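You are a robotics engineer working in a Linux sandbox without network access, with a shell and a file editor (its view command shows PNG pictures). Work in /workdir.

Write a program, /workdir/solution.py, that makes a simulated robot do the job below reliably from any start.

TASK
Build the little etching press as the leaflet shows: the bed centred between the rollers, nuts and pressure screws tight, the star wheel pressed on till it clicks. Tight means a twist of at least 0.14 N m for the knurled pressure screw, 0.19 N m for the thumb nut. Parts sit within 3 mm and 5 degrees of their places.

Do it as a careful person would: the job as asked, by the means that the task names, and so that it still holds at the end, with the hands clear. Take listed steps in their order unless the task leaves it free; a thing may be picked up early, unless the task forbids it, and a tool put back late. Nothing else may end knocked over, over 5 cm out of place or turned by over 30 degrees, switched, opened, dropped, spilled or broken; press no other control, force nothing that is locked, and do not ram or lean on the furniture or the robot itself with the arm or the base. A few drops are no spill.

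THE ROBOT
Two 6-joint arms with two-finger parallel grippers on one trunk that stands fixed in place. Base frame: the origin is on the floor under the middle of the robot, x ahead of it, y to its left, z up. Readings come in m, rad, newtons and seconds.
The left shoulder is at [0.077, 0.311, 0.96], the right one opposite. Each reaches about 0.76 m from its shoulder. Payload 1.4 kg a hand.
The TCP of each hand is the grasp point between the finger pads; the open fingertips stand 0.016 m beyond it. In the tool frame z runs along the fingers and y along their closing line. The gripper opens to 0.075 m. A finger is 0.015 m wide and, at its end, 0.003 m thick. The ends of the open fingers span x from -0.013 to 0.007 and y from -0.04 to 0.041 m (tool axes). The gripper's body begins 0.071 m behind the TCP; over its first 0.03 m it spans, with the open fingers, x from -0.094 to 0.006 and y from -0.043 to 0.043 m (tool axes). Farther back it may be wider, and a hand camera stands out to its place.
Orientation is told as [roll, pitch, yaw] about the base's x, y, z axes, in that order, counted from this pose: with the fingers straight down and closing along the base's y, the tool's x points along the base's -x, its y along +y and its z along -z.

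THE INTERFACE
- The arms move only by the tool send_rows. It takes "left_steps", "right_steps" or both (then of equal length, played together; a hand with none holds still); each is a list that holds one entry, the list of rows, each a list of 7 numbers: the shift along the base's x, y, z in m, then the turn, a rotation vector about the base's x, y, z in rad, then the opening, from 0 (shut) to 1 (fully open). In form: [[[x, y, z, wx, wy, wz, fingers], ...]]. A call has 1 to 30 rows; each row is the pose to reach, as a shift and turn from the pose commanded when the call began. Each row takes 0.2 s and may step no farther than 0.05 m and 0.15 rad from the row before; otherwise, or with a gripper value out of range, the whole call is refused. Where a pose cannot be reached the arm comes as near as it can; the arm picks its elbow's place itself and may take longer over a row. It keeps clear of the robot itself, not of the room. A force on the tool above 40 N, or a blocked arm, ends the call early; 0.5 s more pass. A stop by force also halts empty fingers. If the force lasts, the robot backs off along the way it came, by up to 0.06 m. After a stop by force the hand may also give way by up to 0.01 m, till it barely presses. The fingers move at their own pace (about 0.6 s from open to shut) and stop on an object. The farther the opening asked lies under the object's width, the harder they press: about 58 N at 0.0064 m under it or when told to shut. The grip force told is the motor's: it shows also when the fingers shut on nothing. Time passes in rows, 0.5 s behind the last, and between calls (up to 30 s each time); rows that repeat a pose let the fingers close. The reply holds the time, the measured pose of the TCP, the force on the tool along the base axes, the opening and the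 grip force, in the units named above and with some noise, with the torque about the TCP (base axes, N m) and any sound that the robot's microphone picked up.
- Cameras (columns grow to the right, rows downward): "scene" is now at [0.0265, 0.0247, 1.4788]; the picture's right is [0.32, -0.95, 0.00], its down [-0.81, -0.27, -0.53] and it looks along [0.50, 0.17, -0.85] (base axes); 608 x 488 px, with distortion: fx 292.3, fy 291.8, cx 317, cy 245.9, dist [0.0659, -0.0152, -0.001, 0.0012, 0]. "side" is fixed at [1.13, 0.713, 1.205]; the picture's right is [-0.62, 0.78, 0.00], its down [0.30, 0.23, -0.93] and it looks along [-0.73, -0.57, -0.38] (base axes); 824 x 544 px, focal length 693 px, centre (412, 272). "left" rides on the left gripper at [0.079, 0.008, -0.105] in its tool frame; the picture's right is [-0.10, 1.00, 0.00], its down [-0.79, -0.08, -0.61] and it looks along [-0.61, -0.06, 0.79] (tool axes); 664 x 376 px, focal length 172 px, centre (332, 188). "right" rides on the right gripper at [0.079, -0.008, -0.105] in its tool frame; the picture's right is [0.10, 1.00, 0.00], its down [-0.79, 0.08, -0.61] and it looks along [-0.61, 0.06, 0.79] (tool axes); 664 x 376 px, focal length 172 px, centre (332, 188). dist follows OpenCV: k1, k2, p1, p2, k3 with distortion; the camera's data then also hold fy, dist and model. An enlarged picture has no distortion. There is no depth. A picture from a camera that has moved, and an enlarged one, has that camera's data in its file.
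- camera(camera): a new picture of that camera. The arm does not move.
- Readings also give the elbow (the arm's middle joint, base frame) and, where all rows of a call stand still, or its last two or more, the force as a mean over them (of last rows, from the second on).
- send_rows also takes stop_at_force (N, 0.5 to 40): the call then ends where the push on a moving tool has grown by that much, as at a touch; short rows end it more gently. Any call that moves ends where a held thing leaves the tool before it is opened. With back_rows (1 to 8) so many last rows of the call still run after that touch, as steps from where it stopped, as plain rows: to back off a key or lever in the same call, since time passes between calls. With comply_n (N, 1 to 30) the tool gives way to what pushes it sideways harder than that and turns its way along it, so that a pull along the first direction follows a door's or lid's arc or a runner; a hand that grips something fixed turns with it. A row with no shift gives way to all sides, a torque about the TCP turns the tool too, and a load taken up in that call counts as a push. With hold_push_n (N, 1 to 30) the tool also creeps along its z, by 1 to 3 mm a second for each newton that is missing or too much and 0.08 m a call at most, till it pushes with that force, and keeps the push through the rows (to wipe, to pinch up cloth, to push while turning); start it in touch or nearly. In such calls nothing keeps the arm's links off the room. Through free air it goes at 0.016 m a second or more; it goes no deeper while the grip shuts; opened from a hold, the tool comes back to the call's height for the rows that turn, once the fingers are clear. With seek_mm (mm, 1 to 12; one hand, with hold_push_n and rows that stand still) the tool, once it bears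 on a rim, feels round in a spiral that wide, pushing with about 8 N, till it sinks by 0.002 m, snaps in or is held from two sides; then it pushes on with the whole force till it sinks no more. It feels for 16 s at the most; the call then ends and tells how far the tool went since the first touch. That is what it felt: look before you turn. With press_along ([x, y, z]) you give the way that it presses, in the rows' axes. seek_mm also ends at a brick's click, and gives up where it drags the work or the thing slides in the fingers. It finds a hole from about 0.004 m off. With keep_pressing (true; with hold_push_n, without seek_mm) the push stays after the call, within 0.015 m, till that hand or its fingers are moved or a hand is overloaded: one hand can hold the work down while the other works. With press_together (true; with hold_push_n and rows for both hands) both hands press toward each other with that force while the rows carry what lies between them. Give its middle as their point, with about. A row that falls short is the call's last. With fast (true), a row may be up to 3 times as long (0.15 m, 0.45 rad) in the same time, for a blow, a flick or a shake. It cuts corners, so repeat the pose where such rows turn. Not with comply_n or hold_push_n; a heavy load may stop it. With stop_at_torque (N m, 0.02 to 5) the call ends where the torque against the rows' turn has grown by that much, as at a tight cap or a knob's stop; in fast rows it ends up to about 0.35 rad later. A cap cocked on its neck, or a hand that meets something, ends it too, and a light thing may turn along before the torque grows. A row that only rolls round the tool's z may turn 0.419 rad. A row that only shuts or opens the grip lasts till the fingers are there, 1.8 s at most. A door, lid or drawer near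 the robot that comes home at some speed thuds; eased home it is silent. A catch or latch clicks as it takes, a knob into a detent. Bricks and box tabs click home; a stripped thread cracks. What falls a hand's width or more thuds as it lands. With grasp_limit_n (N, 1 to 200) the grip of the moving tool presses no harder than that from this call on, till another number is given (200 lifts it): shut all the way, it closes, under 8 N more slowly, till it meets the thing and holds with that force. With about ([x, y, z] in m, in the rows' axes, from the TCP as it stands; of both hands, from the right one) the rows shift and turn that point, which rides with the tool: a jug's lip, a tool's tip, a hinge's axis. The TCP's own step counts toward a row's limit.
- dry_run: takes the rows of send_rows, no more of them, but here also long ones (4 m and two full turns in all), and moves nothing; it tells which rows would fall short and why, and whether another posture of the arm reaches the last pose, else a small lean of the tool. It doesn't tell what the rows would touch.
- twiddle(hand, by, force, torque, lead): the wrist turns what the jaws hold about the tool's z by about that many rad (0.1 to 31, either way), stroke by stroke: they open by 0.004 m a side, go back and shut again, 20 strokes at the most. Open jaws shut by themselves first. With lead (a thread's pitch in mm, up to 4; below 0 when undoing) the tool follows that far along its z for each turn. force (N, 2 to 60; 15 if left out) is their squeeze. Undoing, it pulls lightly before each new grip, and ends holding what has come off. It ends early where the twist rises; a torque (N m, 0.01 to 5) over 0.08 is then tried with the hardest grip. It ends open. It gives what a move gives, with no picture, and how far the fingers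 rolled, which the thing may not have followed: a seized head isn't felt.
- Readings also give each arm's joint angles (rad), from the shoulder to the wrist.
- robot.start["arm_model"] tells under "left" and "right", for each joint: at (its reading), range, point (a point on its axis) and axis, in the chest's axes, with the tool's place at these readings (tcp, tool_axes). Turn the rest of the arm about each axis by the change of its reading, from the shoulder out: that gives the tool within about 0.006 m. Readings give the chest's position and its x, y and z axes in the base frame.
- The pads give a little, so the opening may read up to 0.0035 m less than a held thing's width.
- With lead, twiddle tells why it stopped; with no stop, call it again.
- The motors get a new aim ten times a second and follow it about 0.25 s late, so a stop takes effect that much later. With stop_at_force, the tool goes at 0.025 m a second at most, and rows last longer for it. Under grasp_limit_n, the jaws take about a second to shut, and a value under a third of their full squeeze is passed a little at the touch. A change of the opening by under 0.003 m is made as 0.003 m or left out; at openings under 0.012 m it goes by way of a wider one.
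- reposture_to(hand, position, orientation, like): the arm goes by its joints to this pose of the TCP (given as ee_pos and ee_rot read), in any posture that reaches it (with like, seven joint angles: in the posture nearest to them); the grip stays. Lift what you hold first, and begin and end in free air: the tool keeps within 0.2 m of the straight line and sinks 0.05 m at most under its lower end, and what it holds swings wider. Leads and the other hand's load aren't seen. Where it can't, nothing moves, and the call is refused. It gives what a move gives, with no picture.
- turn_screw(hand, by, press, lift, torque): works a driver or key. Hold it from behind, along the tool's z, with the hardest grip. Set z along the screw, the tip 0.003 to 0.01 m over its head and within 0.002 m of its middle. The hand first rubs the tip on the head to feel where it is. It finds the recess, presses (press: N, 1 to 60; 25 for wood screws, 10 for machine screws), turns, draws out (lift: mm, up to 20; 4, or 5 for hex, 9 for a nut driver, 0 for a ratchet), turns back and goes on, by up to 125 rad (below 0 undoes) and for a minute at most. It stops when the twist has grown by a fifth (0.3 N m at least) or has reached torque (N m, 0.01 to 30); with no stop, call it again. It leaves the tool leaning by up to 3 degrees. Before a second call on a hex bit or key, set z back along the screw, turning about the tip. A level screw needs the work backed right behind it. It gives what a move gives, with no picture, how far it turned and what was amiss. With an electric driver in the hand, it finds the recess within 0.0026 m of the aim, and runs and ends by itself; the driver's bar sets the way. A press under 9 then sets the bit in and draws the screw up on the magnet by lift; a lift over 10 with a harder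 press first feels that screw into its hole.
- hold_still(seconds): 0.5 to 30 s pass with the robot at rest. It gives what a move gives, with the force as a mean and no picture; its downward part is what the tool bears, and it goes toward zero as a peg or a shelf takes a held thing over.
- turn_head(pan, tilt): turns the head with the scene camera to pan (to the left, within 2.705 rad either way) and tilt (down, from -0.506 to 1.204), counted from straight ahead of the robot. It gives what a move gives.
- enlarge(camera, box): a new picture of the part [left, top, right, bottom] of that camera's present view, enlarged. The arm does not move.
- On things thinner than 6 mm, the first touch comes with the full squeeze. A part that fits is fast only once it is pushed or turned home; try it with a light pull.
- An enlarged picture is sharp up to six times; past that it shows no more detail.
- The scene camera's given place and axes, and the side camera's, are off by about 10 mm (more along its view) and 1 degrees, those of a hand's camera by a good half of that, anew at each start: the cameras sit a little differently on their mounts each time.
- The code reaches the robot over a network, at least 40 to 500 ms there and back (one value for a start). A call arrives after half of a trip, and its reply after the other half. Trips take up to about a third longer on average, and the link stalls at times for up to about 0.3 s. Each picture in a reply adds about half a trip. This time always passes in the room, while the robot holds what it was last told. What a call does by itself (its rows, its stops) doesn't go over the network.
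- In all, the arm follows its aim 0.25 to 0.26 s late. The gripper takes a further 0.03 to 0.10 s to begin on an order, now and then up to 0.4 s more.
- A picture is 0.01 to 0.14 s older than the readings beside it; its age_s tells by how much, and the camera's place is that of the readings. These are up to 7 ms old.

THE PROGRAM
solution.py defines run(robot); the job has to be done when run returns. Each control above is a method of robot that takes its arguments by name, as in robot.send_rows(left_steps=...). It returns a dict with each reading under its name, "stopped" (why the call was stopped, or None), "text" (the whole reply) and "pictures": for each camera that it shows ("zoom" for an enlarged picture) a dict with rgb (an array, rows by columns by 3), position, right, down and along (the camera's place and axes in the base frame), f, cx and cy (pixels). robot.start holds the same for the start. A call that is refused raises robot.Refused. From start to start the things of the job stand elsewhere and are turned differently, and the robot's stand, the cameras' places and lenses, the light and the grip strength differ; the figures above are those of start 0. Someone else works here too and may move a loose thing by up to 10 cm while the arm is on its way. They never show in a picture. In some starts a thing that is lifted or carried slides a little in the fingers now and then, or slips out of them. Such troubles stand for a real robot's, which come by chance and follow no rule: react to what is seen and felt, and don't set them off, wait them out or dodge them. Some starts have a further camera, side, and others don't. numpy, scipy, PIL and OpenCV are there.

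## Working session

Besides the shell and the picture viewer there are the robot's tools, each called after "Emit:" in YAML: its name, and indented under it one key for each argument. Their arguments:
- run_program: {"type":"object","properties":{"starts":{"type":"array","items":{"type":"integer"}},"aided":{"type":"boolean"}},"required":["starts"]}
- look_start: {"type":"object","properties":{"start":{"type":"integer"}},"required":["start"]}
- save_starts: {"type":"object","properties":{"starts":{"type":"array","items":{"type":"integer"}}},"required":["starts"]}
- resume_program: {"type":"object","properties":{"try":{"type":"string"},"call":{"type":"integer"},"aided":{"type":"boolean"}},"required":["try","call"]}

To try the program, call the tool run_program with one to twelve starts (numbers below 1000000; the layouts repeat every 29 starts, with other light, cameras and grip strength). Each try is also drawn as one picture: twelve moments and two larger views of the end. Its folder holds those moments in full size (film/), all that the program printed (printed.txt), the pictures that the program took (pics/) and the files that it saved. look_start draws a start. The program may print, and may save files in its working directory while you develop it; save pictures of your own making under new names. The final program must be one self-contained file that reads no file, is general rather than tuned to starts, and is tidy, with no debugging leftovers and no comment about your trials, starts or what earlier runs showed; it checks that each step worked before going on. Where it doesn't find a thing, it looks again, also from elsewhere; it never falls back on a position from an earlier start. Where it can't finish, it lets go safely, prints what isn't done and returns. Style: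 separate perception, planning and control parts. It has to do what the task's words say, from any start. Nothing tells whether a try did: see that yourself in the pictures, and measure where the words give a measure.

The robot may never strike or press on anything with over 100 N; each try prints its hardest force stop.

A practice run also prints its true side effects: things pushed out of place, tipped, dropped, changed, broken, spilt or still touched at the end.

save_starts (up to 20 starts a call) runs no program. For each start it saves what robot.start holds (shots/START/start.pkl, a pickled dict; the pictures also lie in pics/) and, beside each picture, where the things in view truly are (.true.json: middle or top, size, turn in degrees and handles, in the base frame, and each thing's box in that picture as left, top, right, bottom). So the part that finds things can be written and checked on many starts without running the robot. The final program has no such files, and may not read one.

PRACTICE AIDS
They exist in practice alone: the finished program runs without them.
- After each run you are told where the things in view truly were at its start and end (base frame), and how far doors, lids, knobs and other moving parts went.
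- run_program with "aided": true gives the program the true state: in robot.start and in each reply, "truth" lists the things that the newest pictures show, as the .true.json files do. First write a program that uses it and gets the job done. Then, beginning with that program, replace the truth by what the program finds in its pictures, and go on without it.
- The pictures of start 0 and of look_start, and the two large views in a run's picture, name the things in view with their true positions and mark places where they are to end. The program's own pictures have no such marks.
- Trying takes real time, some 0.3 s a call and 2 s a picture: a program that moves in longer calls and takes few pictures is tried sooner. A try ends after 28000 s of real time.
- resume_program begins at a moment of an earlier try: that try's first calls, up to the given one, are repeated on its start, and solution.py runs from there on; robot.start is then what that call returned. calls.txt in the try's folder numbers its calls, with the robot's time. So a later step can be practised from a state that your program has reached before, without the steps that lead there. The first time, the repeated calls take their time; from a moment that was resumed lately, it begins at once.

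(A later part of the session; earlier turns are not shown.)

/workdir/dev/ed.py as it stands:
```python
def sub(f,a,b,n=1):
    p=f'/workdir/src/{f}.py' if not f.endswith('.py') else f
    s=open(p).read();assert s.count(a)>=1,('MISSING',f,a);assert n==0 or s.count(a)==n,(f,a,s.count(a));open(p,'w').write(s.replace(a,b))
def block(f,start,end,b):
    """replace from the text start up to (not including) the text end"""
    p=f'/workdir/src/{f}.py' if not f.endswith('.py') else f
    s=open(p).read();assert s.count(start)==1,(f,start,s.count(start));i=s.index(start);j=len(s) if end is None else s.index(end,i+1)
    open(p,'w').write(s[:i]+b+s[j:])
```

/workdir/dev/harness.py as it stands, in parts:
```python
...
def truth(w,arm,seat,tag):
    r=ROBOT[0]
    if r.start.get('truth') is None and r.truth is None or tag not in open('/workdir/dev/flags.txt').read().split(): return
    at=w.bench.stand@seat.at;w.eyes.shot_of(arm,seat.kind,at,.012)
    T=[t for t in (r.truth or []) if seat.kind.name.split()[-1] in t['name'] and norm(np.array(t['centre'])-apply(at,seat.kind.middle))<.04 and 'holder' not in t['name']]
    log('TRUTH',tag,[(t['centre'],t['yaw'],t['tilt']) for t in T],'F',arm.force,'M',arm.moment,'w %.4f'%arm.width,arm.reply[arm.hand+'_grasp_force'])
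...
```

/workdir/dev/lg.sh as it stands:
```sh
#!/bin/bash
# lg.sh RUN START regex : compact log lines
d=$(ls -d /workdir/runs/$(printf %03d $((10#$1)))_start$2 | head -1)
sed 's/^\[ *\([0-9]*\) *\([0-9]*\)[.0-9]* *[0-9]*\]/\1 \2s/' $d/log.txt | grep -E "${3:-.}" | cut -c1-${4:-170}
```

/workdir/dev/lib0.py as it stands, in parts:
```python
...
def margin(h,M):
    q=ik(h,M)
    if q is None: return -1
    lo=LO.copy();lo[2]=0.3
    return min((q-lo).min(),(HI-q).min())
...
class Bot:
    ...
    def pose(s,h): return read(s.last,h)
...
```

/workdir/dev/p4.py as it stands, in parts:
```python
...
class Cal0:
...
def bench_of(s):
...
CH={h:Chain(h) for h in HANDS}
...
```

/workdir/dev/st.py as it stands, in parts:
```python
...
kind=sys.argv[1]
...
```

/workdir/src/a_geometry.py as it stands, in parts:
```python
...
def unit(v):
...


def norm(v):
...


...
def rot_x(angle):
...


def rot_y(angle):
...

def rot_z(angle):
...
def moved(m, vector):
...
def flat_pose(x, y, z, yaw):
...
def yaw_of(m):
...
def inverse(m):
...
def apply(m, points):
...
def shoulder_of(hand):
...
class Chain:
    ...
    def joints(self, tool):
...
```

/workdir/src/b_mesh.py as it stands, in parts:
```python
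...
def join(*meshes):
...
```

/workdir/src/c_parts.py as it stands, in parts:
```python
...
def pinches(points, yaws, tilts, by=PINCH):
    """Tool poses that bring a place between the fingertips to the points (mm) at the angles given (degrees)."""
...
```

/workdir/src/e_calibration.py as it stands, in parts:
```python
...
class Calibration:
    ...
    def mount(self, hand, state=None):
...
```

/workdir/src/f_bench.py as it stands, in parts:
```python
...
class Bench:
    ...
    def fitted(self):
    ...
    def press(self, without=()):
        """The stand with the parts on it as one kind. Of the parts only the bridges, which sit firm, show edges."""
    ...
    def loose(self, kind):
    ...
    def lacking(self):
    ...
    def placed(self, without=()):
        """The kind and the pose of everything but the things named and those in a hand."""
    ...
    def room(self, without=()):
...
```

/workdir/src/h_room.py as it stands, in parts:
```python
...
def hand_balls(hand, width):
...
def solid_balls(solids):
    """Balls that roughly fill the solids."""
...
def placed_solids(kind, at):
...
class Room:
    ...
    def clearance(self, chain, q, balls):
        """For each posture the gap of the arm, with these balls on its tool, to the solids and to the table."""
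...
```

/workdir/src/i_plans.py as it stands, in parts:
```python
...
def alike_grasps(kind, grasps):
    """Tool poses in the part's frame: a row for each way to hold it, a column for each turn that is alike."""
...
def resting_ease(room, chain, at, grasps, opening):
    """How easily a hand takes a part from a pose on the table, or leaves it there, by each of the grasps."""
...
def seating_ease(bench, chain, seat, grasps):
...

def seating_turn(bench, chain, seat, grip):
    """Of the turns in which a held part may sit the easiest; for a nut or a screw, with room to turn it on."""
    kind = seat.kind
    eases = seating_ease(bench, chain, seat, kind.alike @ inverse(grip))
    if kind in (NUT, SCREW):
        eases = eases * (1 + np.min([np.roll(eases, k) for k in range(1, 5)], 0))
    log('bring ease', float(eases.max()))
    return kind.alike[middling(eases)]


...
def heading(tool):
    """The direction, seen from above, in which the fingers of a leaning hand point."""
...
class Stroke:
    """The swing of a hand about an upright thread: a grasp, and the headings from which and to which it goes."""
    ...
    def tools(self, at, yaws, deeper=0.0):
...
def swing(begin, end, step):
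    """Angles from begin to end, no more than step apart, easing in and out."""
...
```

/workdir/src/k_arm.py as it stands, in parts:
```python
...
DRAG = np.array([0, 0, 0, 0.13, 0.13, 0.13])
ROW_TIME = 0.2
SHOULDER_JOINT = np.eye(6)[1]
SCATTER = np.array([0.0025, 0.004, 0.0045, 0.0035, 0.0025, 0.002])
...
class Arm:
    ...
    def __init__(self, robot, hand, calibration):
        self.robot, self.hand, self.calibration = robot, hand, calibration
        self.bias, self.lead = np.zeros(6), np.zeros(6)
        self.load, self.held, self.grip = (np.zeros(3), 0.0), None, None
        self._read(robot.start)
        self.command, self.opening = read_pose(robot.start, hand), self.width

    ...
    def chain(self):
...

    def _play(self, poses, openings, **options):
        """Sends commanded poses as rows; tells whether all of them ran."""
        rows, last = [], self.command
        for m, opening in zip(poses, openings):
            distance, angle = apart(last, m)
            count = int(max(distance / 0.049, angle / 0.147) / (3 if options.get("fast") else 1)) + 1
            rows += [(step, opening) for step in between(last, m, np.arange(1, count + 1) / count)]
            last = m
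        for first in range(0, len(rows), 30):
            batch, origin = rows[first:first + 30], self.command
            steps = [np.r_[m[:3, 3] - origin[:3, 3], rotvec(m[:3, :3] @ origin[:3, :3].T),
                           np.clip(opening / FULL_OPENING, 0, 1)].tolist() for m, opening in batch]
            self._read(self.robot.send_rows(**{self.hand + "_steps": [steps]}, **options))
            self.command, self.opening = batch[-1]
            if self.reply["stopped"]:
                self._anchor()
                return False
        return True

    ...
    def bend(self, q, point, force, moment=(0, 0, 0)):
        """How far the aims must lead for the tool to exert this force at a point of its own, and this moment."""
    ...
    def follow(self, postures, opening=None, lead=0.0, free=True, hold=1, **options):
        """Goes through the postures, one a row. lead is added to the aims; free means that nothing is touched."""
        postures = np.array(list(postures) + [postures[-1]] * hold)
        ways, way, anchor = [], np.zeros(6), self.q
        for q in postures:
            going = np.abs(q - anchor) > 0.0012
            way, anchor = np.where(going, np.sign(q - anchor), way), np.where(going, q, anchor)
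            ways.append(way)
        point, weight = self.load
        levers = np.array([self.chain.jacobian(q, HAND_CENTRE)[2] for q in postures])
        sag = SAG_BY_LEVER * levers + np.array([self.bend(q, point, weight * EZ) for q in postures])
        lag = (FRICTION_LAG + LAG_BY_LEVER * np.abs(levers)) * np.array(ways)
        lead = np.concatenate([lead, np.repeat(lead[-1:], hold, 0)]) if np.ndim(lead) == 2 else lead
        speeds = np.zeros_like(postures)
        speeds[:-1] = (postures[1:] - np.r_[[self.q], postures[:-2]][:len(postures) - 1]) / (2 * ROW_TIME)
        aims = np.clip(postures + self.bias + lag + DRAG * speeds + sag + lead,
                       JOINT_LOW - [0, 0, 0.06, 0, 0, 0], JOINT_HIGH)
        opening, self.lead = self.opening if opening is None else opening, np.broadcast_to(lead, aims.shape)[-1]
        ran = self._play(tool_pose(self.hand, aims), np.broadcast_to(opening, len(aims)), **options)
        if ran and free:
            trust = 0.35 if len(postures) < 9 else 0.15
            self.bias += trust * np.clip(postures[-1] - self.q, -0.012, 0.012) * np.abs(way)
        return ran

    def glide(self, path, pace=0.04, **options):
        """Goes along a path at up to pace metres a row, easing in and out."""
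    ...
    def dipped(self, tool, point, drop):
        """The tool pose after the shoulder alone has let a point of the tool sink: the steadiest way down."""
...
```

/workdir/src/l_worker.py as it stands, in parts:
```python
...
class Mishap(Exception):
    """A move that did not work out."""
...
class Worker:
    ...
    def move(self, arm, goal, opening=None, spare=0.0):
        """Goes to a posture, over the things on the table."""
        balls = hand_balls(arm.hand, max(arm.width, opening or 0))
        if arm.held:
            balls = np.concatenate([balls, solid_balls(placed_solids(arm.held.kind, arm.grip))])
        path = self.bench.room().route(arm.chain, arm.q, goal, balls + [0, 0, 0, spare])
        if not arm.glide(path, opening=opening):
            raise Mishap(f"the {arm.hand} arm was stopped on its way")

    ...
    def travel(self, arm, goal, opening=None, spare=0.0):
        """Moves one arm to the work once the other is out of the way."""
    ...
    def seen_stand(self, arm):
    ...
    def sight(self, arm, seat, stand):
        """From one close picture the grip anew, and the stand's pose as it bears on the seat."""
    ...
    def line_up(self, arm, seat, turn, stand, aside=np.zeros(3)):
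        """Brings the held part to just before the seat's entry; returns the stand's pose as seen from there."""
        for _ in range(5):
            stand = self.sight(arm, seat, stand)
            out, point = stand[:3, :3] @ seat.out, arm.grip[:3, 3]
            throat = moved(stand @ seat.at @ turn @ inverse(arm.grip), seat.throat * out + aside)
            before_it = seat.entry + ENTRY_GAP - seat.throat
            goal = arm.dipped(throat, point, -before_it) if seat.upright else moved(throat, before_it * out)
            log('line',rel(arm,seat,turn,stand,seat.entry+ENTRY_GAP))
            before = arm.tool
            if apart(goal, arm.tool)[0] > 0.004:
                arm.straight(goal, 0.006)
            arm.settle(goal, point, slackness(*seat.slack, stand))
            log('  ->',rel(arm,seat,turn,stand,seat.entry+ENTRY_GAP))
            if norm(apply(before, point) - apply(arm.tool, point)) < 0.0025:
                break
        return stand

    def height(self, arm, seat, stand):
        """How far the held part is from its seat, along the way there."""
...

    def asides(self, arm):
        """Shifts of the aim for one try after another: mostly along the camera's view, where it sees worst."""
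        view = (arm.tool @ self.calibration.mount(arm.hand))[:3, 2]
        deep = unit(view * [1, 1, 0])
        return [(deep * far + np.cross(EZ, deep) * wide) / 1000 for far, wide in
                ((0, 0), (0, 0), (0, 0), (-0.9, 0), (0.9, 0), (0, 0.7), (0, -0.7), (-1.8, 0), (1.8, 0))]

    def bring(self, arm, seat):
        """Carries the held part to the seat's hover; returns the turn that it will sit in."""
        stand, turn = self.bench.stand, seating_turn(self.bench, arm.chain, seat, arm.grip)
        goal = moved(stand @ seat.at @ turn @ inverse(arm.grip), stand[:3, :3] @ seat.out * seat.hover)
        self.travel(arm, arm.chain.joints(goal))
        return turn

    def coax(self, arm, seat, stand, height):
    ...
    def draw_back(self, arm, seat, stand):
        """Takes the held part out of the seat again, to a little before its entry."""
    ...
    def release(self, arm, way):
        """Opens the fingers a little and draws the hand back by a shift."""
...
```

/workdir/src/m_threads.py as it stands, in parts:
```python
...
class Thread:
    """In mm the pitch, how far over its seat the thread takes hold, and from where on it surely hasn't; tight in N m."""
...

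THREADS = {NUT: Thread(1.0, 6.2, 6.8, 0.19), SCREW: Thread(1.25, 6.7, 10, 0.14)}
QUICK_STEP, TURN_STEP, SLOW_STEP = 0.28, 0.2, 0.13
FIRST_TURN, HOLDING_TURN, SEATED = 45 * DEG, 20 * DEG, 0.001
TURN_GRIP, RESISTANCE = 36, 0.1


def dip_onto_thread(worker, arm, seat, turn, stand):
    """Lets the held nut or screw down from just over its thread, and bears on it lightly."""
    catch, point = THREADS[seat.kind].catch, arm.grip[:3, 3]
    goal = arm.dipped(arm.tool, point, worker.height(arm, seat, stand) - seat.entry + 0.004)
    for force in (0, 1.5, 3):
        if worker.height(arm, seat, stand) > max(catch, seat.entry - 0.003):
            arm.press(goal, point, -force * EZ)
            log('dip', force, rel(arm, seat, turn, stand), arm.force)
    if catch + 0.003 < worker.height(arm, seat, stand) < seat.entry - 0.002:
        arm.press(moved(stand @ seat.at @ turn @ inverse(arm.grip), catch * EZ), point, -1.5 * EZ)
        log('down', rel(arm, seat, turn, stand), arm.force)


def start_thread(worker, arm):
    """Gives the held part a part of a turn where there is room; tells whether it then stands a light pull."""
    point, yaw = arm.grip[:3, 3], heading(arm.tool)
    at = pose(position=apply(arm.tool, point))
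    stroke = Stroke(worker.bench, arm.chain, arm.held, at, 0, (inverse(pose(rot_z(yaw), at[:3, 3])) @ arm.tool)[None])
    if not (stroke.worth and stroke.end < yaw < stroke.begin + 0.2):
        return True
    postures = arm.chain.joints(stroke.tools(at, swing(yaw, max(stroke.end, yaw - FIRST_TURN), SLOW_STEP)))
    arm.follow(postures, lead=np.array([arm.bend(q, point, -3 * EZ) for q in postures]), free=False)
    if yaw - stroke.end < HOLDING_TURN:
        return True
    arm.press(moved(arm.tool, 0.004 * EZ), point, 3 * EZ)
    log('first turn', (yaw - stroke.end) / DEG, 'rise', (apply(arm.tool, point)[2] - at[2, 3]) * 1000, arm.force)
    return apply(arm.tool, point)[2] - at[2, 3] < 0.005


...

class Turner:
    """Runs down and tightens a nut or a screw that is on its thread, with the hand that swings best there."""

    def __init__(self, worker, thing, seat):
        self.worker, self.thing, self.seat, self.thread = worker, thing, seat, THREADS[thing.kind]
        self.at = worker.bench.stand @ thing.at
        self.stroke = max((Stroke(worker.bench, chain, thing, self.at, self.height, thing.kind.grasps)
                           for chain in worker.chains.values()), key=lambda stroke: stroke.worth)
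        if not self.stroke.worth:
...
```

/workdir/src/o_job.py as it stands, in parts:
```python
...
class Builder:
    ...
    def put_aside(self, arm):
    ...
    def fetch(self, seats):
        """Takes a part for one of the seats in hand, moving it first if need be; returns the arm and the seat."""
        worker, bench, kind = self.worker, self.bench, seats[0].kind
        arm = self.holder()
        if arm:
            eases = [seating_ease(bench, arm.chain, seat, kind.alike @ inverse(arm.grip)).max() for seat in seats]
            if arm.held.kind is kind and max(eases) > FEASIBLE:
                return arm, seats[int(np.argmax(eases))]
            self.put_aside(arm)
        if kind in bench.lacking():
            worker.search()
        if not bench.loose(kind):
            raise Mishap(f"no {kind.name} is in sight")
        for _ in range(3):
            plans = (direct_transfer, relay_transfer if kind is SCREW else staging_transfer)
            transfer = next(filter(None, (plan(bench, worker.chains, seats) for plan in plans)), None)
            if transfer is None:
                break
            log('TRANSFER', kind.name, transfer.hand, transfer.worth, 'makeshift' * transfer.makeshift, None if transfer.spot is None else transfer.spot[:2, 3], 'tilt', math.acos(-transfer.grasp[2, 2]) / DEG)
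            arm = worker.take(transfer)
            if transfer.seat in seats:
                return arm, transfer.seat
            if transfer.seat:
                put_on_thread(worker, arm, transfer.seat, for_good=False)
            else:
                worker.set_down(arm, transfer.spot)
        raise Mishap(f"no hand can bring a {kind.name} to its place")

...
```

```bash
cd /workdir; for d in runs/03[3-9]_start*; do [ -f $d/log.txt ] && echo $d $(grep -h 'bring ease' $d/log.txt | awk '{printf "%.2f ", $NF}'); done | awk 'NF>4' | cut -c6-150; cd dev; ./lg.sh 39 13 'leant|TEXT' 160 | head -5;  ./lg.sh 39 20 'leant|TEXT' 200 | head -3; ./lg.sh 40 0 'height|seen' 120 | head -3; for s in 0 1 9 17; do ./lg.sh 39 $s 'height' 100 | awk '{printf "%s ", $NF}'; echo; done
```

```text
035_start0 0.50 1.00 1.00 0.76 0.00 1.00 0.98 1.00 1.00 1.00 1.00
035_start13 1.00 0.36 0.64 0.48 0.57 1.00 1.00 1.00
035_start17 0.94 0.98 0.39 0.49 0.46 1.00 1.00 1.00
035_start3 0.80 0.90 0.77 0.56 0.54 0.98 1.00 1.00 0.93 1.00 1.00 0.58 0.92 1.00
035_start8 1.00 0.99 0.84 0.57 0.46 0.99 0.69 1.00 0.97 1.00 1.00
039_start0 0.23 1.00 0.98 0.86 0.60 1.00 1.00 1.00 0.98 1.96 1.81 1.75 2.00 2.00 1.78 1.81 1.98 0.87
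039_start1 1.00 0.91 0.95 0.37 0.47 1.00 0.94 1.83 1.76 1.72 0.90 1.57 1.82 1.00
039_start13 1.00 0.52 0.62 0.41 0.56 1.00 0.79 1.35 0.82 1.92 0.67 1.11 1.20 2.00
039_start17 0.95 0.98 0.37 0.52 0.42 0.82 0.85 1.62 1.60 1.43 1.75 0.94 1.64 2.00 1.00
039_start9 1.00 0.82 0.77 0.54 0.45 1.00 0.61 1.91 0.84 1.75 0.66 0.52 1.73 1.00
4 7s TEXT taken
1309 1950s TEXT heard: thud
4 8s TEXT taken
122 180s TEXT the left forearm leant on something, up to 8 N
123 181s TEXT the left forearm leant on something, up to 6 N
    w.draw_back(arm,seat,stand);stand=w.seen_stand(arm)
  File "/workdir/src/l_worker.py", line 153, in seen_stand
5.7] 0.3] 5.7] 0.1] 3.7] -1.8] -2.5] 5.5] -0.5] 7.7] 0.5] 7.7] 0.7] 
5.8] 0.1] 5.7] 0.1] 6.3] 0.5] 6.0] -0.1] 6.8] 2.1] -0.2] 7.3] 0.3] 
5.5] 0.2] 5.7] 0.0] 6.2] 0.5] 6.1] -0.0] 7.2] -0.4] 6.4] -0.8] 
5.7] -0.2] 5.8] 0.3] 6.2] 0.4] 6.1] 0.4] 7.3] -0.3] 7.3] -0.3] 
```

```bash
cd /workdir/dev; python - <<'E'
from ed import *
sub('k_arm','''        if ran and free:
            trust = 0.35 if len(postures) < 9 else 0.15
            self.bias += trust * np.clip(postures[-1] - self.q, -0.012, 0.012) * np.abs(way)
''','''        if ran and free and "leant on" not in self.reply["text"] and self.chain.margin(postures[-1]) > 0:
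            lesson = np.clip(postures[-1] - self.q, -0.012, 0.012) * np.abs(way)
            self.bias = np.clip(self.bias + (0.35 if len(postures) < 9 else 0.15) * lesson, -MOST_BIAS, MOST_BIAS)
''')
sub('k_arm','ROW_TIME = 0.2\n','ROW_TIME, MOST_BIAS = 0.2, 0.02\n')
sub('k_arm','''    def _play(self''','''    def reaches(self, tool):
        return self.chain.margin(self.chain.joints(tool)) > 0

    def _play(self''')
sub('i_plans','''    kind = seat.kind
    eases = seating_ease(bench, chain, seat, kind.alike @ inverse(grip))
''','''    kind, grasps = seat.kind, seat.kind.alike @ inverse(grip)
    reach = np.clip(chain.margin(chain.joints(bench.stand @ seat.at @ grasps)), 0, 0.2)
    eases = seating_ease(bench, chain, seat, grasps) + 0.1 * reach
''')
sub('l_worker','''            log('line',rel(arm,seat,turn,stand,seat.entry+ENTRY_GAP))
''','''            log('line',rel(arm,seat,turn,stand,seat.entry+ENTRY_GAP))
            if not arm.reaches(goal):
                raise Mishap(f"the {seat.kind.name} has slid in the fingers")
''')
sub('l_worker','''        self.travel(arm, arm.chain.joints(goal))
        return turn
''','''        if not arm.reaches(goal):
            raise Mishap(f"the {seat.kind.name} has slid in the fingers")
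        self.travel(arm, arm.chain.joints(goal))
        return turn
''')
sub('l_worker','''    def asides(self, arm):
        """Shifts of the aim for one try after another: mostly along the camera's view, where it sees worst."""
        view = (arm.tool @ self.calibration.mount(arm.hand))[:3, 2]
        deep = unit(view * [1, 1, 0])
''','''    def depthward(self, arm):
        """The level direction along the hand camera's view, in which that measures worst."""
        return unit((arm.tool @ self.calibration.mount(arm.hand))[:3, 2] * [1, 1, 0])

    def asides(self, arm):
        """Shifts of the aim for one try after another."""
        deep = self.depthward(arm)
''')
sub('l_worker','''        if not arm.glide(path, opening=opening):
            raise Mishap(f"the {arm.hand} arm was stopped on its way")''','''        if not arm.glide(path, opening=opening):
            raise Mishap(f"the {arm.hand} arm was stopped on its way: {arm.stopped}")''')
sub('k_arm','''            if self.reply["stopped"]:
''','''            self.stopped = self.reply["stopped"]
            if self.stopped:
''')
sub('k_arm','''        self.load, self.held, self.grip = (np.zeros(3), 0.0), None, None
''','''        self.load, self.held, self.grip, self.stopped = (np.zeros(3), 0.0), None, None, None
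''')
sub('m_threads','Thread(1.0, 6.2, 6.8, 0.19)','Thread(1.0, 6.2, 7.2, 0.19)')
block('m_threads','def start_thread','class Turner','''def feel_for_thread(worker, arm, seat, stand):
    """Draws the held part to and fro over the thread's end until it is seen to have sunk in; gives the stand's pose."""
    point, deep = arm.grip[:3, 3], worker.depthward(arm)
    off = (apply(stand, seat.at[:3, 3]) - apply(arm.tool, point)) * [1, 1, 0]
    over = moved(arm.tool, off - deep * (off @ deep) / 2 - 0.001 * EZ)
    for way in (deep, -deep)[::1 if off @ deep > 0 else -1] if norm(off) < FEELING_REACH else ():
        if worker.height(arm, seat, stand) > THREADS[seat.kind].amiss:
            arm.press(moved(over, FEELING_REACH * way), point, 2 * (way - EZ), 6)
            stand = worker.sight(arm, seat, stand)
            log('felt', (apply(inverse(stand @ seat.at), (arm.tool @ arm.grip)[:3, 3]) * 1000).round(1), arm.force)
    return stand


def start_thread(worker, arm):
    """Gives the held part a part of a turn; tells whether there was room for enough of it to take hold."""
    point, yaw = arm.grip[:3, 3], heading(arm.tool)
    at = pose(position=apply(arm.tool, point))
    stroke = Stroke(worker.bench, arm.chain, arm.held, at, 0, (inverse(pose(rot_z(yaw), at[:3, 3])) @ arm.tool)[None])
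    if not (stroke.worth and stroke.end < yaw < stroke.begin + 0.2):
        return False
    postures = arm.chain.joints(stroke.tools(at, swing(yaw, max(stroke.end, yaw - FIRST_TURN), SLOW_STEP)))
    arm.follow(postures, lead=np.array([arm.bend(q, point, -3 * EZ) for q in postures]), free=False)
    log('first turn', (yaw - stroke.end) / DEG)
    return yaw - stroke.end > HOLDING_TURN


def stands_pull(arm):
    """Whether the held part stays down under a light pull."""
    point, before = arm.grip[:3, 3], arm.tool
    arm.press(moved(before, 0.004 * EZ), point, 3 * EZ)
    rise = apply(arm.tool, point)[2] - apply(before, point)[2]
    log('pull', rise * 1000, arm.force)
    return rise < 0.005


def takes_hold(worker, arm, sunk):
    """Starts a part that has sunk onto its thread, or that holds there though it wasn't seen to sink."""
    if not sunk and not stands_pull(arm):
        return False
    return not start_thread(worker, arm) or stands_pull(arm)


def put_on_thread(worker, arm, seat, for_good=True):
    """Stands the held nut or screw on its thread and lets it go; for good, it first gets a part of a turn."""
    thread, turn = THREADS[seat.kind], worker.bring(arm, seat)
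    stand = worker.seen_stand(arm)
    for aside in worker.asides(arm):
        stand = worker.line_up(arm, seat, turn, stand, aside)
        dip_onto_thread(worker, arm, seat, turn, stand)
        stand = worker.sight(arm, seat, stand)
        log('seen', rel(arm, seat, turn, stand))
        stand = feel_for_thread(worker, arm, seat, stand)
        stand = sink_to_thread(worker, arm, seat, turn, stand)
        truth(worker, arm, seat, 'pressed')
        sunk = worker.height(arm, seat, stand) < thread.amiss
        if takes_hold(worker, arm, sunk) if for_good else sunk:
            break
        worker.draw_back(arm, seat, stand)
    else:
        raise Mishap(f"the {seat.kind.name} does not find its thread")
    thing = worker.release(arm, TURN_HOVER * EZ)
    thing.at, thing.fitted = moved(seat.at if for_good else stand @ seat.at, thread.catch * EZ), for_good
    truth(worker, arm, seat, 'released')


''')
block('m_threads','def dip_onto_thread','def feel_for_thread','''def dip_onto_thread(worker, arm, seat, turn, stand):
    """Lets the held nut or screw down from just over its thread, and bears on it lightly."""
    point = arm.grip[:3, 3]
    goal = arm.dipped(arm.tool, point, worker.height(arm, seat, stand) - seat.entry + 0.004)
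    for force in (0, 1.5, 3):
        if worker.height(arm, seat, stand) > max(THREADS[seat.kind].catch, seat.entry - 0.003):
            arm.press(goal, point, -force * EZ)
            log('dip', force, rel(arm, seat, turn, stand), arm.force)


def sink_to_thread(worker, arm, seat, turn, stand):
    """Lets a screw that is in its hole down to where the thread begins; gives the stand's pose."""
    catch = THREADS[seat.kind].catch
    for force in (1.5, 3):
        if catch + 0.002 < worker.height(arm, seat, stand) < seat.entry - IN_THE_MOUTH:
            arm.press(moved(stand @ seat.at @ turn @ inverse(arm.grip), catch * EZ), arm.grip[:3, 3], -force * EZ)
            stand = worker.sight(arm, seat, stand)
            log('down', rel(arm, seat, turn, stand), arm.force)
    return stand


''')
sub('m_threads','''        if worker.height(arm, seat, stand) > THREADS[seat.kind].amiss:
            arm.press(moved(over''','''        if worker.height(arm, seat, stand) > seat.entry - IN_THE_MOUTH:
            arm.press(moved(over''')
sub('m_threads','TURN_GRIP, RESISTANCE = 36, 0.1\n','TURN_GRIP, RESISTANCE = 36, 0.1\nFEELING_REACH, IN_THE_MOUTH = 0.003, 0.0018\n')
E
cat core.py; cat st.py
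```

```text
import glob as _g
for _f in ['_head']+sorted(__import__('os').path.basename(f)[:-3] for f in _g.glob('/workdir/src/[a-z]_*.py')):
    exec(compile(open(f'/workdir/src/{_f}.py').read(),f'/workdir/src/{_f}.py','exec'))
def draw(view,mesh,placed,screen=None,im=None,col=(0,255,255),scale=1):
    if im is None: im=cv2.resize(view.rgb[...,::-1],None,fx=scale,fy=scale,interpolation=cv2.INTER_CUBIC)
    scale=im.shape[1]/view.size[0]
    o=Outline(view,mesh,placed,screen,1500)
    for u,v in (o.pixels+.5)*scale-.5: cv2.circle(im,(int(u*16),int(v*16)),8,col,-1,cv2.LINE_AA,4)
    return im
import sys,re,glob
kind=sys.argv[1]
for run in sys.argv[2:]:
  for d in sorted(glob.glob(f'/workdir/runs/{int(run):03d}_*')):
    cur=None;out=[]
    for l in open(d+'/log.txt'):
        t=l[l.find(']')+2:].strip()
        if t.startswith('TRANSFER'): cur=t;
        if not cur or kind not in cur: continue
        if t.startswith('TRANSFER'): out.append('\n'+d[-12:]+' '+' '.join(t.split()[-7:][:2])+' '+t.split()[-1][:2]+':')
        v=re.findall(r'\[([^\]]*)\]',t)
        if t.startswith('dip') and (kind not in('nut','screw') or t.startswith('dip 0')): a=[float(x) for x in v[0].split(',')];out.append(' (%.1f %.1f %.1f y%.0f)'%(a[0],a[1],a[2],a[5]))
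        if t.startswith(('lower','seen')): out.append('>%.0f'%float(v[0].split(',')[2]))
        if t.startswith('MISHAP'): out.append(' M')
        if t.startswith('DONE'): out.append(' OK')
    print(''.join(out),end='')
print()
```

```bash
cd /workdir/dev; python - <<'E'
from ed import *
block('o_job','''        if arm:
            eases''','''        if kind in bench.lacking():''','''        if arm:
            relay = [RIGHT_SCREW] * (seats == [LEFT_SCREW] and arm.hand == "right")
            seat = easiest_seat(bench, arm, seats) or easiest_seat(bench, arm, relay)
            if seat in seats:
                return arm, seat
            if seat:
                put_on_thread(worker, arm, seat, for_good=False)
            else:
                self.put_aside(arm)
''')
sub('i_plans','''def seating_turn(''','''def easiest_seat(bench, arm, seats):
    """Of the seats the one to which an arm most easily brings what it holds, or None."""
    eases = {seat: seating_ease(bench, arm.chain, seat, seat.kind.alike @ inverse(arm.grip)).max()
             for seat in seats if seat.kind is arm.held.kind}
    return max((seat for seat in eases if eases[seat] > FEASIBLE), key=eases.get, default=None)


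def seating_turn(''')
E
(python p4.py $(seq 0 14) > /tmp/p4a.txt &  python p4.py $(seq 15 28) > /tmp/p4b.txt; wait; cat /tmp/p4a.txt /tmp/p4b.txt | cut -c1-230); cat layouts.py | head -30; ls ../shots/5/pics
```

```text
0 bridge l* 0.66 (0.52,0.42) 3s
1 roller l 1.28 (0.46,0.48) 13s
2 bridge l* 0.58 (0.58,0.32) 4s
3 
4 bridge l* 0.49 (0.32,0.16) 3s
5  block r* 0.23 (0.46,-0.02) 3s | FAIL bridge | mb nut r 1.13 (0.42,-0.04) 7s |  screw r 0.83 (0.46,0.02) 13s
6 
7  block r 0.74 (0.32,-0.14) 2s
8 roller l 1.26 (0.54,0.28) 10s
9  block r 0.67 (0.40,-0.12) 2s | bridge l* 0.18 (0.62,0.42) 2s
10 bridge l* 0.63 (0.52,0.20) 4s
11 bridge l* 0.63 (0.58,0.26) 6s | bridge l* 0.37 (0.56,0.46) 3s
12 
13 bridge l* 0.43 (0.56,0.36) 2s |  screw r 0.87 (0.44,-0.10) 5s
14 bridge l* 0.60 (0.56,0.16) 8s | bridge l* 0.40 (0.42,0.12) 3s
15  block l* 0.42 (0.50,0.20) 3s
16 bridge l* 0.52 (0.56,0.22) 3s
17 bridge l* 0.25 (0.42,0.18) 6s | bridge l* 0.20 (0.64,0.20) 2s
18 bridge l* 0.49 (0.64,0.30) 3s
19 roller l 1.26 (0.56,0.36) 10s | bridge l* 0.60 (0.56,0.30) 4s
20 roller l 1.27 (0.42,0.56) 10s |  block r* 0.42 (0.30,-0.06) 4s | bridge l* 0.63 (0.46,0.42) 3s
21 FAIL bridge
22 FAIL bearing block
23 roller l 1.29 (0.40,0.40) 13s |  block r* 0.35 (0.48,0.00) 2s | bridge l* 0.51 (0.58,0.42) 4s
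24 
25 bridge l* 0.41 (0.58,0.26) 3s | mb nut r 1.12 (0.38,-0.22) 12s
26  block r 0.65 (0.40,-0.24) 2s
27 
28 roller l 1.26 (0.34,0.30) 10s | bridge l* 0.64 (0.52,0.28) 3s
from core import *; import json,glob
KIND={'press stand':STAND,'long drive roller':DRIVE_ROLLER,'short pressure roller':PRESSURE_ROLLER,'press bed':BED,'bearing block':BLOCK,'bridge':BRIDGE,'knurled pressure screw':SCREW,'thumb nut':NUT,'star wheel':WHEEL,'roller cradle':CRADLE,'screw holder':HOLDER}
def from_truth(T):
    out=[];cr=[t for t in T if t['name']=='roller cradle'];sc=[t for t in T if 'pressure screw' in t['name']]
    ro=[t for t in T if t['name'].endswith(' roller')]
    for t in T:
        k=KIND.get(t['name']);x,y,z=t['centre'];a=t['yaw']*DEG
        if k is None or k is HOLDER: continue
        if k is STAND: m=flat_pose(x,y,.74,a%math.pi-math.pi/2)
        elif k.axis==1:
            a=wrap(cr[0]['yaw']*DEG+math.pi/2,math.pi) if cr else 0;m=flat_pose(x,y,z,a)@shift(*-k.middle)
        elif k is SCREW: m=flat_pose(x,y,.742,0)
        else: m=flat_pose(x,y,.74,a+math.pi/2)
        out.append((k,m))
    if len(sc)==2:
        a,b=(np.array(t['centre']) for t in sc);out.append((HOLDER,flat_pose(*(a+b)[:2]/2,.74,math.atan2(*(a-b)[1::-1]))))
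    return out
def layout(s):
    T=[]
    for f in sorted(glob.glob(f'/workdir/shots/{s%29}/pics/*.true.json')):
        T+=[t for t in json.load(open(f))['things'] if not any(u['name']==t['name'] and u['centre']==t['centre'] for u in T)]
    return from_truth(T)
000_left.json
000_left.png
000_left.true.json
000_right.json
000_right.png
000_right.true.json
000_scene.json
000_scene.png
000_scene.true.json
000_side.json
000_side.png
000_side.true.json
```

```bash
cd /workdir/dev; cat > top.py <<'E'
from p4 import *
def top(b,W=520,x=(.35,.85),y=(-.2,.4)):
    k=W/(y[1]-y[0]);H=int((x[1]-x[0])*k);im=np.full((H,W,3),255,np.uint8)
    P=lambda p:np.c_[(y[1]-p[:,1])*k,(x[1]-p[:,0])*k].astype(np.int32)
    for kind,at in b.placed():
        for f,h,g in placed_solids(kind,at):
            c=apply(f,np.array(list(itertools.product((-1,1),repeat=3)))*(h+[g,g,0]))
            col={BRIDGE:(0,0,255),BLOCK:(0,160,200),NUT:(0,200,255),STAND:(0,120,0)}.get(kind,(90,90,90))
            cv2.polylines(im,[cv2.convexHull(P(c))],True,col,1)
    for h in HANDS:
        for r in (.6,.65,.7): cv2.circle(im,tuple(map(int,P(shoulder_of(h)[None])[0])),int(r*k),(255,200,150) if h=='left' else (200,200,200),1)
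    return im
if __name__=='__main__':
    cv2.imwrite('v/a.png',np.concatenate([top(bench_of(int(s))) for s in sys.argv[1:]],1))
E
python top.py 5 21 22
```

```text
(no output)
```

View /workdir/dev/v/a.png

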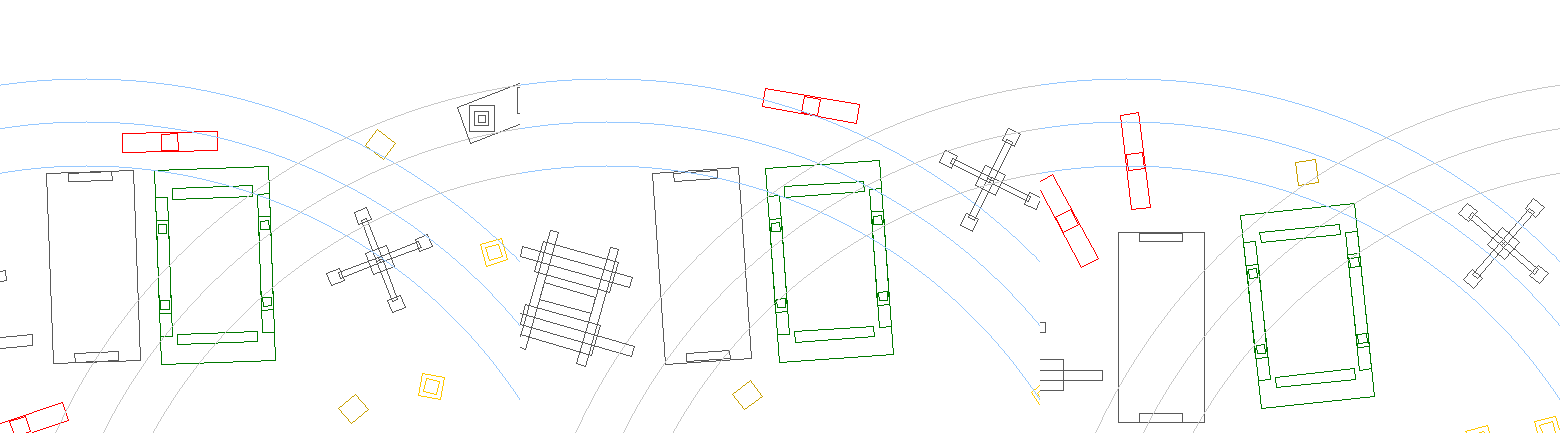

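```bash
cd /workdir/dev; cat > p7.py <<'E'
from p4 import *
def gen(points,yaws,tilts,rolls,by):
    yaw,tilt,roll=(a.ravel()*DEG for a in np.meshgrid(yaws,tilts,rolls,indexing='ij'))
    axes=rot_z(yaw)@rot_x(roll)@rot_y(-tilt)@FINGERS_DOWN
    return np.concatenate([pose(axes,np.array(p)/1000-axes@by) for p in points]),np.concatenate([np.c_[np.full(len(yaw),p[0]),yaw/DEG,tilt/DEG,roll/DEG] for p in points])
def staged(s,n):
    b=bench_of(s)
    for grp in LEAFLET[:n]:
        for seat in grp:
            th=b.loose(seat.kind)[0];th.at,th.fitted=seat.at,True
    return b
if __name__=='__main__':
  for s,kind in ((5,BRIDGE),(21,BRIDGE),(22,BLOCK)):
    for n in (0,3):
        b=staged(s,n);th=max(b.loose(kind),key=lambda t:t.at[0,3])
        sets={'boss':gen([(0,0,12)],range(0,360,10),range(0,56,5),range(-10,11,5),NAIL),'end':gen([(48,0,4),(-48,0,4)],[a+c for a in (0,180) for c in range(-24,25,8)],range(0,56,5),range(-30,31,10),NAIL)} if kind is BRIDGE else {'blk':gen([(0,0,20)],range(0,360,10),range(0,56,5),range(-30,31,10),PINCH),'nail':gen([(0,0,18)],range(0,360,10),range(0,56,5),range(-30,31,10),NAIL)}
        for name,(G,P) in sets.items():
          for h in HANDS:
            e=resting_ease(b.room([th]),CH[h],th.at,G,.04 if kind is BRIDGE else .048);e0=resting_ease(b.room([th,STAND]+b.fitted()),CH[h],th.at,G,.04)
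            print(s,n,name,h,'%.2f'%e.max(),P[e.argmax()],'free %.2f'%e0.max(),P[e0.argmax()])
E
python p7.py
```

```text
5 0 boss left 0.57 [  0. 220.  50.  -5.] free 1.00 [  0. 270.  55.   5.]
5 0 boss right 0.00 [  0.   0.   0. -10.] free 0.00 [  0.   0.   0. -10.]
5 0 end left 0.00 [ 48. -24.   0. -30.] free 0.00 [ 48. -24.   0. -30.]
5 0 end right 0.00 [ 48. -24.   0. -30.] free 0.00 [ 48. -24.   0. -30.]
5 3 boss left 0.00 [  0.   0.   0. -10.] free 1.00 [  0. 240.  55.  10.]
5 3 boss right 0.00 [  0.   0.   0. -10.] free 0.00 [  0.   0.   0. -10.]
5 3 end left 0.00 [ 48. -24.   0. -30.] free 0.00 [ 48. -24.   0. -30.]
5 3 end right 0.00 [ 48. -24.   0. -30.] free 0.00 [ 48. -24.   0. -30.]
21 0 boss left 0.00 [  0.   0.   0. -10.] free 0.49 [ 0. 80. 55. 10.]
21 0 boss right 0.00 [  0.   0.   0. -10.] free 0.00 [  0.   0.   0. -10.]
21 0 end left 0.00 [ 48. -24.   0. -30.] free 0.00 [ 48. -24.   0. -30.]
21 0 end right 0.00 [ 48. -24.   0. -30.] free 0.00 [ 48. -24.   0. -30.]
21 3 boss left 0.00 [  0.   0.   0. -10.] free 0.55 [ 0. 70. 55. 10.]
21 3 boss right 0.00 [  0.   0.   0. -10.] free 0.00 [  0.   0.   0. -10.]
21 3 end left 0.00 [ 48. -24.   0. -30.] free 0.00 [ 48. -24.   0. -30.]
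21 3 end right 0.00 [ 48. -24.   0. -30.] free 0.00 [ 48. -24.   0. -30.]
22 0 blk left 0.71 [  0. 130.  50. -20.] free 1.00 [  0. 100.  45.  30.]
22 0 blk right 0.00 [  0.   0.   0. -30.] free 0.69 [  0. 230.  55. -30.]
22 0 nail left 0.83 [  0. 140.  50. -30.] free 1.00 [  0. 100.  45.  30.]
22 0 nail right 0.00 [  0.   0.   0. -30.] free 0.74 [  0. 240.  55. -30.]
22 3 blk left 0.00 [  0.   0.   0. -30.] free 1.00 [  0. 100.  45.  30.]
22 3 blk right 0.00 [  0.   0.   0. -30.] free 0.69 [  0. 230.  55. -30.]
22 3 nail left 0.00 [  0.   0.   0. -30.] free 1.00 [  0. 100.  45.  30.]
22 3 nail right 0.00 [  0.   0.   0. -30.] free 0.74 [  0. 240.  55. -30.]
```

```bash
cd /workdir/dev; cat > p8.py <<'E'
from p7 import *
for s,kind in ((5,BRIDGE),(21,BRIDGE),(22,BLOCK)):
    for n in (0,3):
        b=staged(s,n);th=max(b.loose(kind),key=lambda t:t.at[0,3]);S=b.stand.copy()
        G,op=MAKESHIFT_GRASPS[kind];G=alike_grasps(kind,G)
        print(s,n,'rows dx, cols dy',np.arange(-12,13,3))
        for dx in (0,-3,-6,-9,-12):
            row=[]
            for dy in range(-12,13,3):
                b.calibration.S=moved(S,[dx/100,dy/100,0])
                balls=solid_balls(STAND.solids);free=b.room([STAND]+b.fitted()).gap(apply(b.stand,balls[:,:3]),balls[:,3])>0.005
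                row.append('%4.2f%s'%(max(resting_ease(b.room([th]),CH[h],th.at,G,op).max() for h in HANDS),' ' if free else 'x'))
            print('  %3d'%dx,' '.join(row))
E
python p8.py
```

```text
5 0 rows dx, cols dy [-12  -9  -6  -3   0   3   6   9  12]
    0 0.95x 0.95x 0.95x 0.90  0.27  0.00x 0.00x 0.00x 0.66x
   -3 0.95x 0.95x 0.95  0.95  0.80  0.71x 0.85x 0.72x 0.72x
   -6 0.95x 0.95x 0.95  0.95  0.90  0.80x 0.79x 0.72x 0.77x
   -9 0.95x 0.95x 0.95  0.95  0.95  0.90x 0.80x 0.79x 0.88x
  -12 0.95x 0.95x 0.95  0.95  0.95  0.90x 0.90x 0.90x 0.90x
5 3 rows dx, cols dy [-12  -9  -6  -3   0   3   6   9  12]
    0 0.95x 0.95x 0.95x 0.69  0.00  0.00  0.00  0.00  0.00 
   -3 0.95x 0.95x 0.95  0.90  0.27  0.00  0.00  0.00  0.72 
   -6 0.95x 0.95x 0.95  0.95  0.90  0.80  0.79  0.72  0.77x
   -9 0.95x 0.95x 0.95  0.95  0.95  0.90  0.79  0.79  0.88x
  -12 0.95x 0.95x 0.95  0.95  0.95  0.90  0.90  0.90  0.88x
21 0 rows dx, cols dy [-12  -9  -6  -3   0   3   6   9  12]
    0 0.00x 0.00x 0.00  0.00  0.00  0.00x 0.00x 0.00x 0.00x
   -3 0.00x 0.00x 0.00  0.00  0.00  0.00x 0.00x 0.00x 0.00x
   -6 0.00x 0.00  0.00  0.00  0.00  0.00x 0.00x 0.00x 0.00x
   -9 0.00  0.00  0.00  0.00  0.00  0.00x 0.00x 0.00x 0.00x
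  -12 0.00  0.00  0.00  0.00  0.00  0.00x 0.00x 0.00x 0.00x
21 3 rows dx, cols dy [-12  -9  -6  -3   0   3   6   9  12]
    0 0.00x 0.00x 0.00  0.00  0.00  0.00  0.00  0.00  0.00 
   -3 0.00x 0.00x 0.00  0.00  0.00  0.00x 0.00x 0.00x 0.00x
   -6 0.00x 0.00  0.00  0.00  0.00  0.00x 0.00x 0.00x 0.00x
   -9 0.00  0.00  0.00  0.00  0.00  0.00x 0.00x 0.00x 0.00x
  -12 0.00  0.00  0.00  0.00  0.00  0.00x 0.00x 0.00x 0.00x
22 0 rows dx, cols dy [-12  -9  -6  -3   0   3   6   9  12]
    0 1.00x 1.00  0.73  0.62  0.49  0.47  0.52x 0.81x 0.95x
   -3 1.00x 1.00  1.00  0.93  0.84  0.73x 0.54x 0.81x 0.95x
   -6 1.00x 1.00  1.00  0.93  0.93x 0.73x 0.81x 0.88x 0.95x
   -9 1.00x 1.00  1.00  0.96  0.93x 0.93x 0.93x 0.88x 0.95x
  -12 1.00x 1.00  1.00  1.00  1.00x 1.00x 0.96x 0.96x 1.00x
22 3 rows dx, cols dy [-12  -9  -6  -3   0   3   6   9  12]
    0 1.00x 1.00  0.00  0.00  0.00  0.00  0.00  0.81  0.95 
   -3 1.00x 1.00  0.92  0.84  0.73  0.72x 0.72  0.81  0.95 
   -6 1.00x 1.00  1.00  1.00  0.93x 0.92x 0.84x 0.88x 0.95x
   -9 1.00x 1.00  1.00  1.00  1.00x 0.93x 0.92x 0.92x 0.95x
  -12 1.00x 1.00  1.00  1.00  1.00x 1.00x 1.00x 1.00x 1.00x
```

```bash
cd /workdir/dev; cat > p9.py <<'E'
from p7 import *
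b=staged(21,3);th=max(b.loose(BRIDGE),key=lambda t:t.at[0,3]);print([t.at[:2,3] for t in b.loose(BRIDGE)],b.stand[:2,3],yaw_of(b.stand)/DEG,yaw_of(th.at)/DEG)
G,P=gen([(0,0,12)],range(50,121,10),range(45,71,5),(0,),NAIL);ch=CH['left']
for h in (0,.04):
  q=ch.joints(moved(th.at@G,h*EZ));print('q3',(q[:,2]).reshape(8,-1).round(2)[[1,3,5]])
q=ch.joints(th.at@G);be,un=b.room([th]).clearance(ch,q,hand_balls('left',.04))
print((un*1000).reshape(8,-1).round()[[1,3,5]]);print((be*1000).reshape(8,-1).round())
for s in range(29):
    b=bench_of(s);print(s,sorted(round(norm((t.at[:3,3]-shoulder_of('left'))[:2]),3) for t in b.loose(BRIDGE)),end='; ')
E
python p9.py
```

```text
[array([0.535, 0.517]), array([0.728, 0.064])] [0.548 0.043] 3.999999999999993 -100.0
q3 [[-0.04  0.1   0.22  0.66  0.84  0.95]
 [ 0.03  0.18  0.6   0.84  0.98  1.08]
 [-0.03  0.11  0.23  0.68  0.85  0.96]]
q3 [[-0.06  0.09  0.22  0.68  0.87  1.  ]
 [ 0.02  0.17  0.61  0.86  1.01  1.12]
 [-0.05  0.1   0.23  0.7   0.89  1.01]]
[[  9.  10.  -1. -15. -29. -42.]
 [  9.  10.  -1. -15. -29. -42.]
 [  9.  10.  -1. -15. -29. -42.]]
[[-15. -11.  -8.  -5.  -6.  -7.]
 [-12. -13.  -6.  -8. -12. -12.]
 [-16. -14. -17. -16. -23. -24.]
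 [-16. -25. -35. -31. -32. -32.]
 [-21. -29. -34. -32. -44. -47.]
 [-19. -23. -27. -35. -33. -42.]
 [-20. -23. -28. -35. -33. -39.]
 [-19. -17. -20. -29. -27. -36.]]
0 [0.532, 0.599]; 1 [0.559, 0.567]; 2 [0.571, 0.609]; 3 [0.494, 0.63]; 4 [0.584, 0.646]; 5 [0.308, 0.633]; 6 [0.599, 0.626]; 7 [0.547, 0.559]; 8 [0.525, 0.589]; 9 [0.561, 0.724]; 10 [0.458, 0.603]; 11 [0.605, 0.684]; 12 [0.482, 0.616]; 13 [0.644, 0.665]; 14 [0.6, 0.672]; 15 [0.499, 0.522]; 16 [0.495, 0.602]; 17 [0.691, 0.726]; 18 [0.597, 0.658]; 19 [0.583, 0.604]; 20 [0.557, 0.611]; 21 [0.522, 0.708]; 22 [0.539, 0.604]; 23 [0.571, 0.642]; 24 [0.579, 0.616]; 25 [0.352, 0.643]; 26 [0.312, 0.686]; 27 [0.653, 0.689]; 28 [0.582, 0.609]; 
```

```bash
cd /workdir/dev; cat > p8.py <<'E'
from p7 import *
for s,kind in ((21,BRIDGE),):
    for n in (0,3):
        b=staged(s,n);th=max(b.loose(kind),key=lambda t:t.at[0,3]);S=b.stand.copy()
        G=alike_grasps(kind,pinches([(0,0,12)],range(0,180,5),(50,52,54),NAIL));op=.034
        print(s,n,'rows yaw, cols dy',np.arange(-12,1,2))
        for yaw in (0,-10,-20,-30):
            row=[]
            for dy in range(-12,1,2):
                b.calibration.S=S@flat_pose(0,dy/100,0,yaw*DEG)
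                balls=solid_balls(STAND.solids);free=b.room([STAND]+b.fitted()).gap(apply(b.stand,balls[:,:3]),balls[:,3])>0.005
                row.append('%4.2f%s'%(max(resting_ease(b.room([th]),CH[h],th.at,G,op).max() for h in HANDS),' ' if free else 'x'))
            print('  %3d'%yaw,' '.join(row))
E
python p8.py; ./lg.sh 39 17 'TRANSFER bridge|width|MISHAP|down|take' 140 | sed -n '21,50p'; ./lg.sh 39 17 'push|brace|MOVED' 150 | tail -9
```

```text
21 0 rows yaw, cols dy [-12 -10  -8  -6  -4  -2   0]
    0 0.41x 0.41x 0.41x 0.41  0.41  0.00  0.00 
  -10 0.41x 0.41x 0.41x 0.41x 0.41  0.00  0.00 
  -20 0.41x 0.41x 0.41x 0.41  0.41  0.00  0.00x
  -30 0.41x 0.41x 0.41x 0.41x 0.41  0.35  0.00x
21 3 rows yaw, cols dy [-12 -10  -8  -6  -4  -2   0]
    0 0.41x 0.41x 0.41x 0.38  0.00  0.00  0.00 
  -10 0.41x 0.41x 0.41x 0.41x 0.38  0.00  0.00 
  -20 0.41x 0.41x 0.41x 0.41  0.41  0.38  0.00 
  -30 0.41x 0.41x 0.41x 0.41x 0.41  0.38  0.27 
226 315s width 0.022 [-0.5, -0.7, 0.0]
260 357s TRANSFER bridge left 0.288 makeshift [0.56, 0.44] tilt 50.000
264 374s take 0.022 [-0.8, 1.5, -0.4, -0.9, -3.7, -0.8] [-0.7, 0.0, 1.1]
270 381s take 0.000 [-4.6, 1.1, -0.2, 7.9, -21.3, -7.5] [2.4, 1.3, 0.4]
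276 388s take 0.000 [-1.4, 0.9, -1.4, 3.7, 4.5, -1.3] [-1.8, 0.0, 0.2]
277 389s width 0.017 [-1.9, -0.5, 0.3]
282 398s down [-3.8, 1.4, 0.6, -2.7, -15.6, -4.4] [-2.8, -0.2, 3.0]
286 402s TRANSFER bridge left 0.868  None tilt 45.000
289 408s take 0.022 [2.5, -2.6, 0.1, 4.2, 7.9, -7.7] [-0.4, 0.0, 0.6]
295 415s take 0.000 [0.0, -0.3, -1.5, -12.6, 19.3, 2.0] [0.0, -0.8, -0.2]
299 419s take 0.000 [0.1, -0.7, -0.1, -9.6, 14.3, 14.3] [-0.3, -0.6, -0.9]
300 420s width 0.021 [-0.7, -0.3, 0.0]
320 447s TRANSFER bridge left 0.210 makeshift [0.44, 0.14] tilt 50.000
323 455s take 0.022 [-0.5, -0.3, 0.4, 1.4, -6.5, 3.0] [-0.5, -0.3, 0.9]
329 462s take 0.000 [-1.6, -0.2, -0.7, -0.5, -6.6, 4.2] [0.4, -0.1, 0.3]
334 467s take 0.000 [-1.4, -0.2, 0.6, 7.2, 7.7, 1.4] [-1.3, 0.4, 0.9]
335 469s width 0.021 [1.4, 0.0, 0.4]
341 485s down [29.0, 44.0, -38.7, -253.7, 162.6, -205.8] [2.4, 1.6, 9.9]
345 489s MISHAP the bridge did not stay where it was put
354 499s TRANSFER bridge left 0.740  [0.44, 0.14] tilt 5.000
357 510s take 0.022 [0.1, 7.2, 2.1, -26.1, 0.2, -2.2] [0.7, 0.1, 0.8]
363 518s take 0.000 [0.0, -1.4, -4.2, 10.6, -1.6, 1.9] [-1.3, 0.3, -0.4]
367 522s take 0.000 [0.0, -0.8, -0.0, 14.5, -3.2, 5.0] [1.3, 0.1, -0.8]
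368 523s width 0.021 [1.8, -0.9, 0.6]
373 531s down [1.5, 0.1, 0.2, -1.6, 2.3, 3.5] [-2.0, 0.9, 2.3]
377 535s TRANSFER bridge right 0.891  None tilt 45.000
381 548s take 0.022 [-3.3, -0.8, -1.8, 1.1, -5.3, -2.5] [-0.3, -0.4, 0.7]
387 555s take 0.000 [-1.0, -0.8, -0.4, -2.6, -1.7, 3.6] [1.7, 0.6, -0.4]
389 556s take 0.000 [-0.4, -0.3, 0.6, 1.4, -1.9, 4.6] [-1.2, -0.3, -0.1]
390 557s width 0.021 [-1.2, -1.4, 1.1]
134 181s MOVED press bed [583.0, -19.0, 841.0, -97.0]
1015 1453s MOVED press stand [583.0, -18.0, 825.0, -97.0]
1015 1453s MOVED press bed [581.0, -17.0, 841.0, -96.0]
1553 2453s brace [-1.3, 66.9, 45.8] [-3.0, 6.6, 3.3] [0.26, -0.95, -0.17]
1578 2483s MOVED press bed [580.0, -15.0, 841.0, -96.0]
1578 2483s push 6 [-0.7, 0.1, -0.4, -0.1, 3.7, 3.7] [-1.6, -6.7, -1.0] [-3.0, 6.6, 3.3] 
1580 2487s push 12 [-1.6, 0.6, -2.0, 4.9, 7.3, 1.3] [-1.5, -10.3, -2.2] [-1.3, 4.1, -1.2] 
1582 2490s push 18 [-2.5, 1.3, -3.7, 4.7, 13.4, 2.8] [-3.4, -14.6, -2.1] [1.6, 7.4, -1.7] 
1584 2493s push 24 [-3.4, 1.5, -6.4, 5.4, 17.2, 2.9] [1.8, -18.4, -3.9] [6.4, 9.6, -3.8] snap
```

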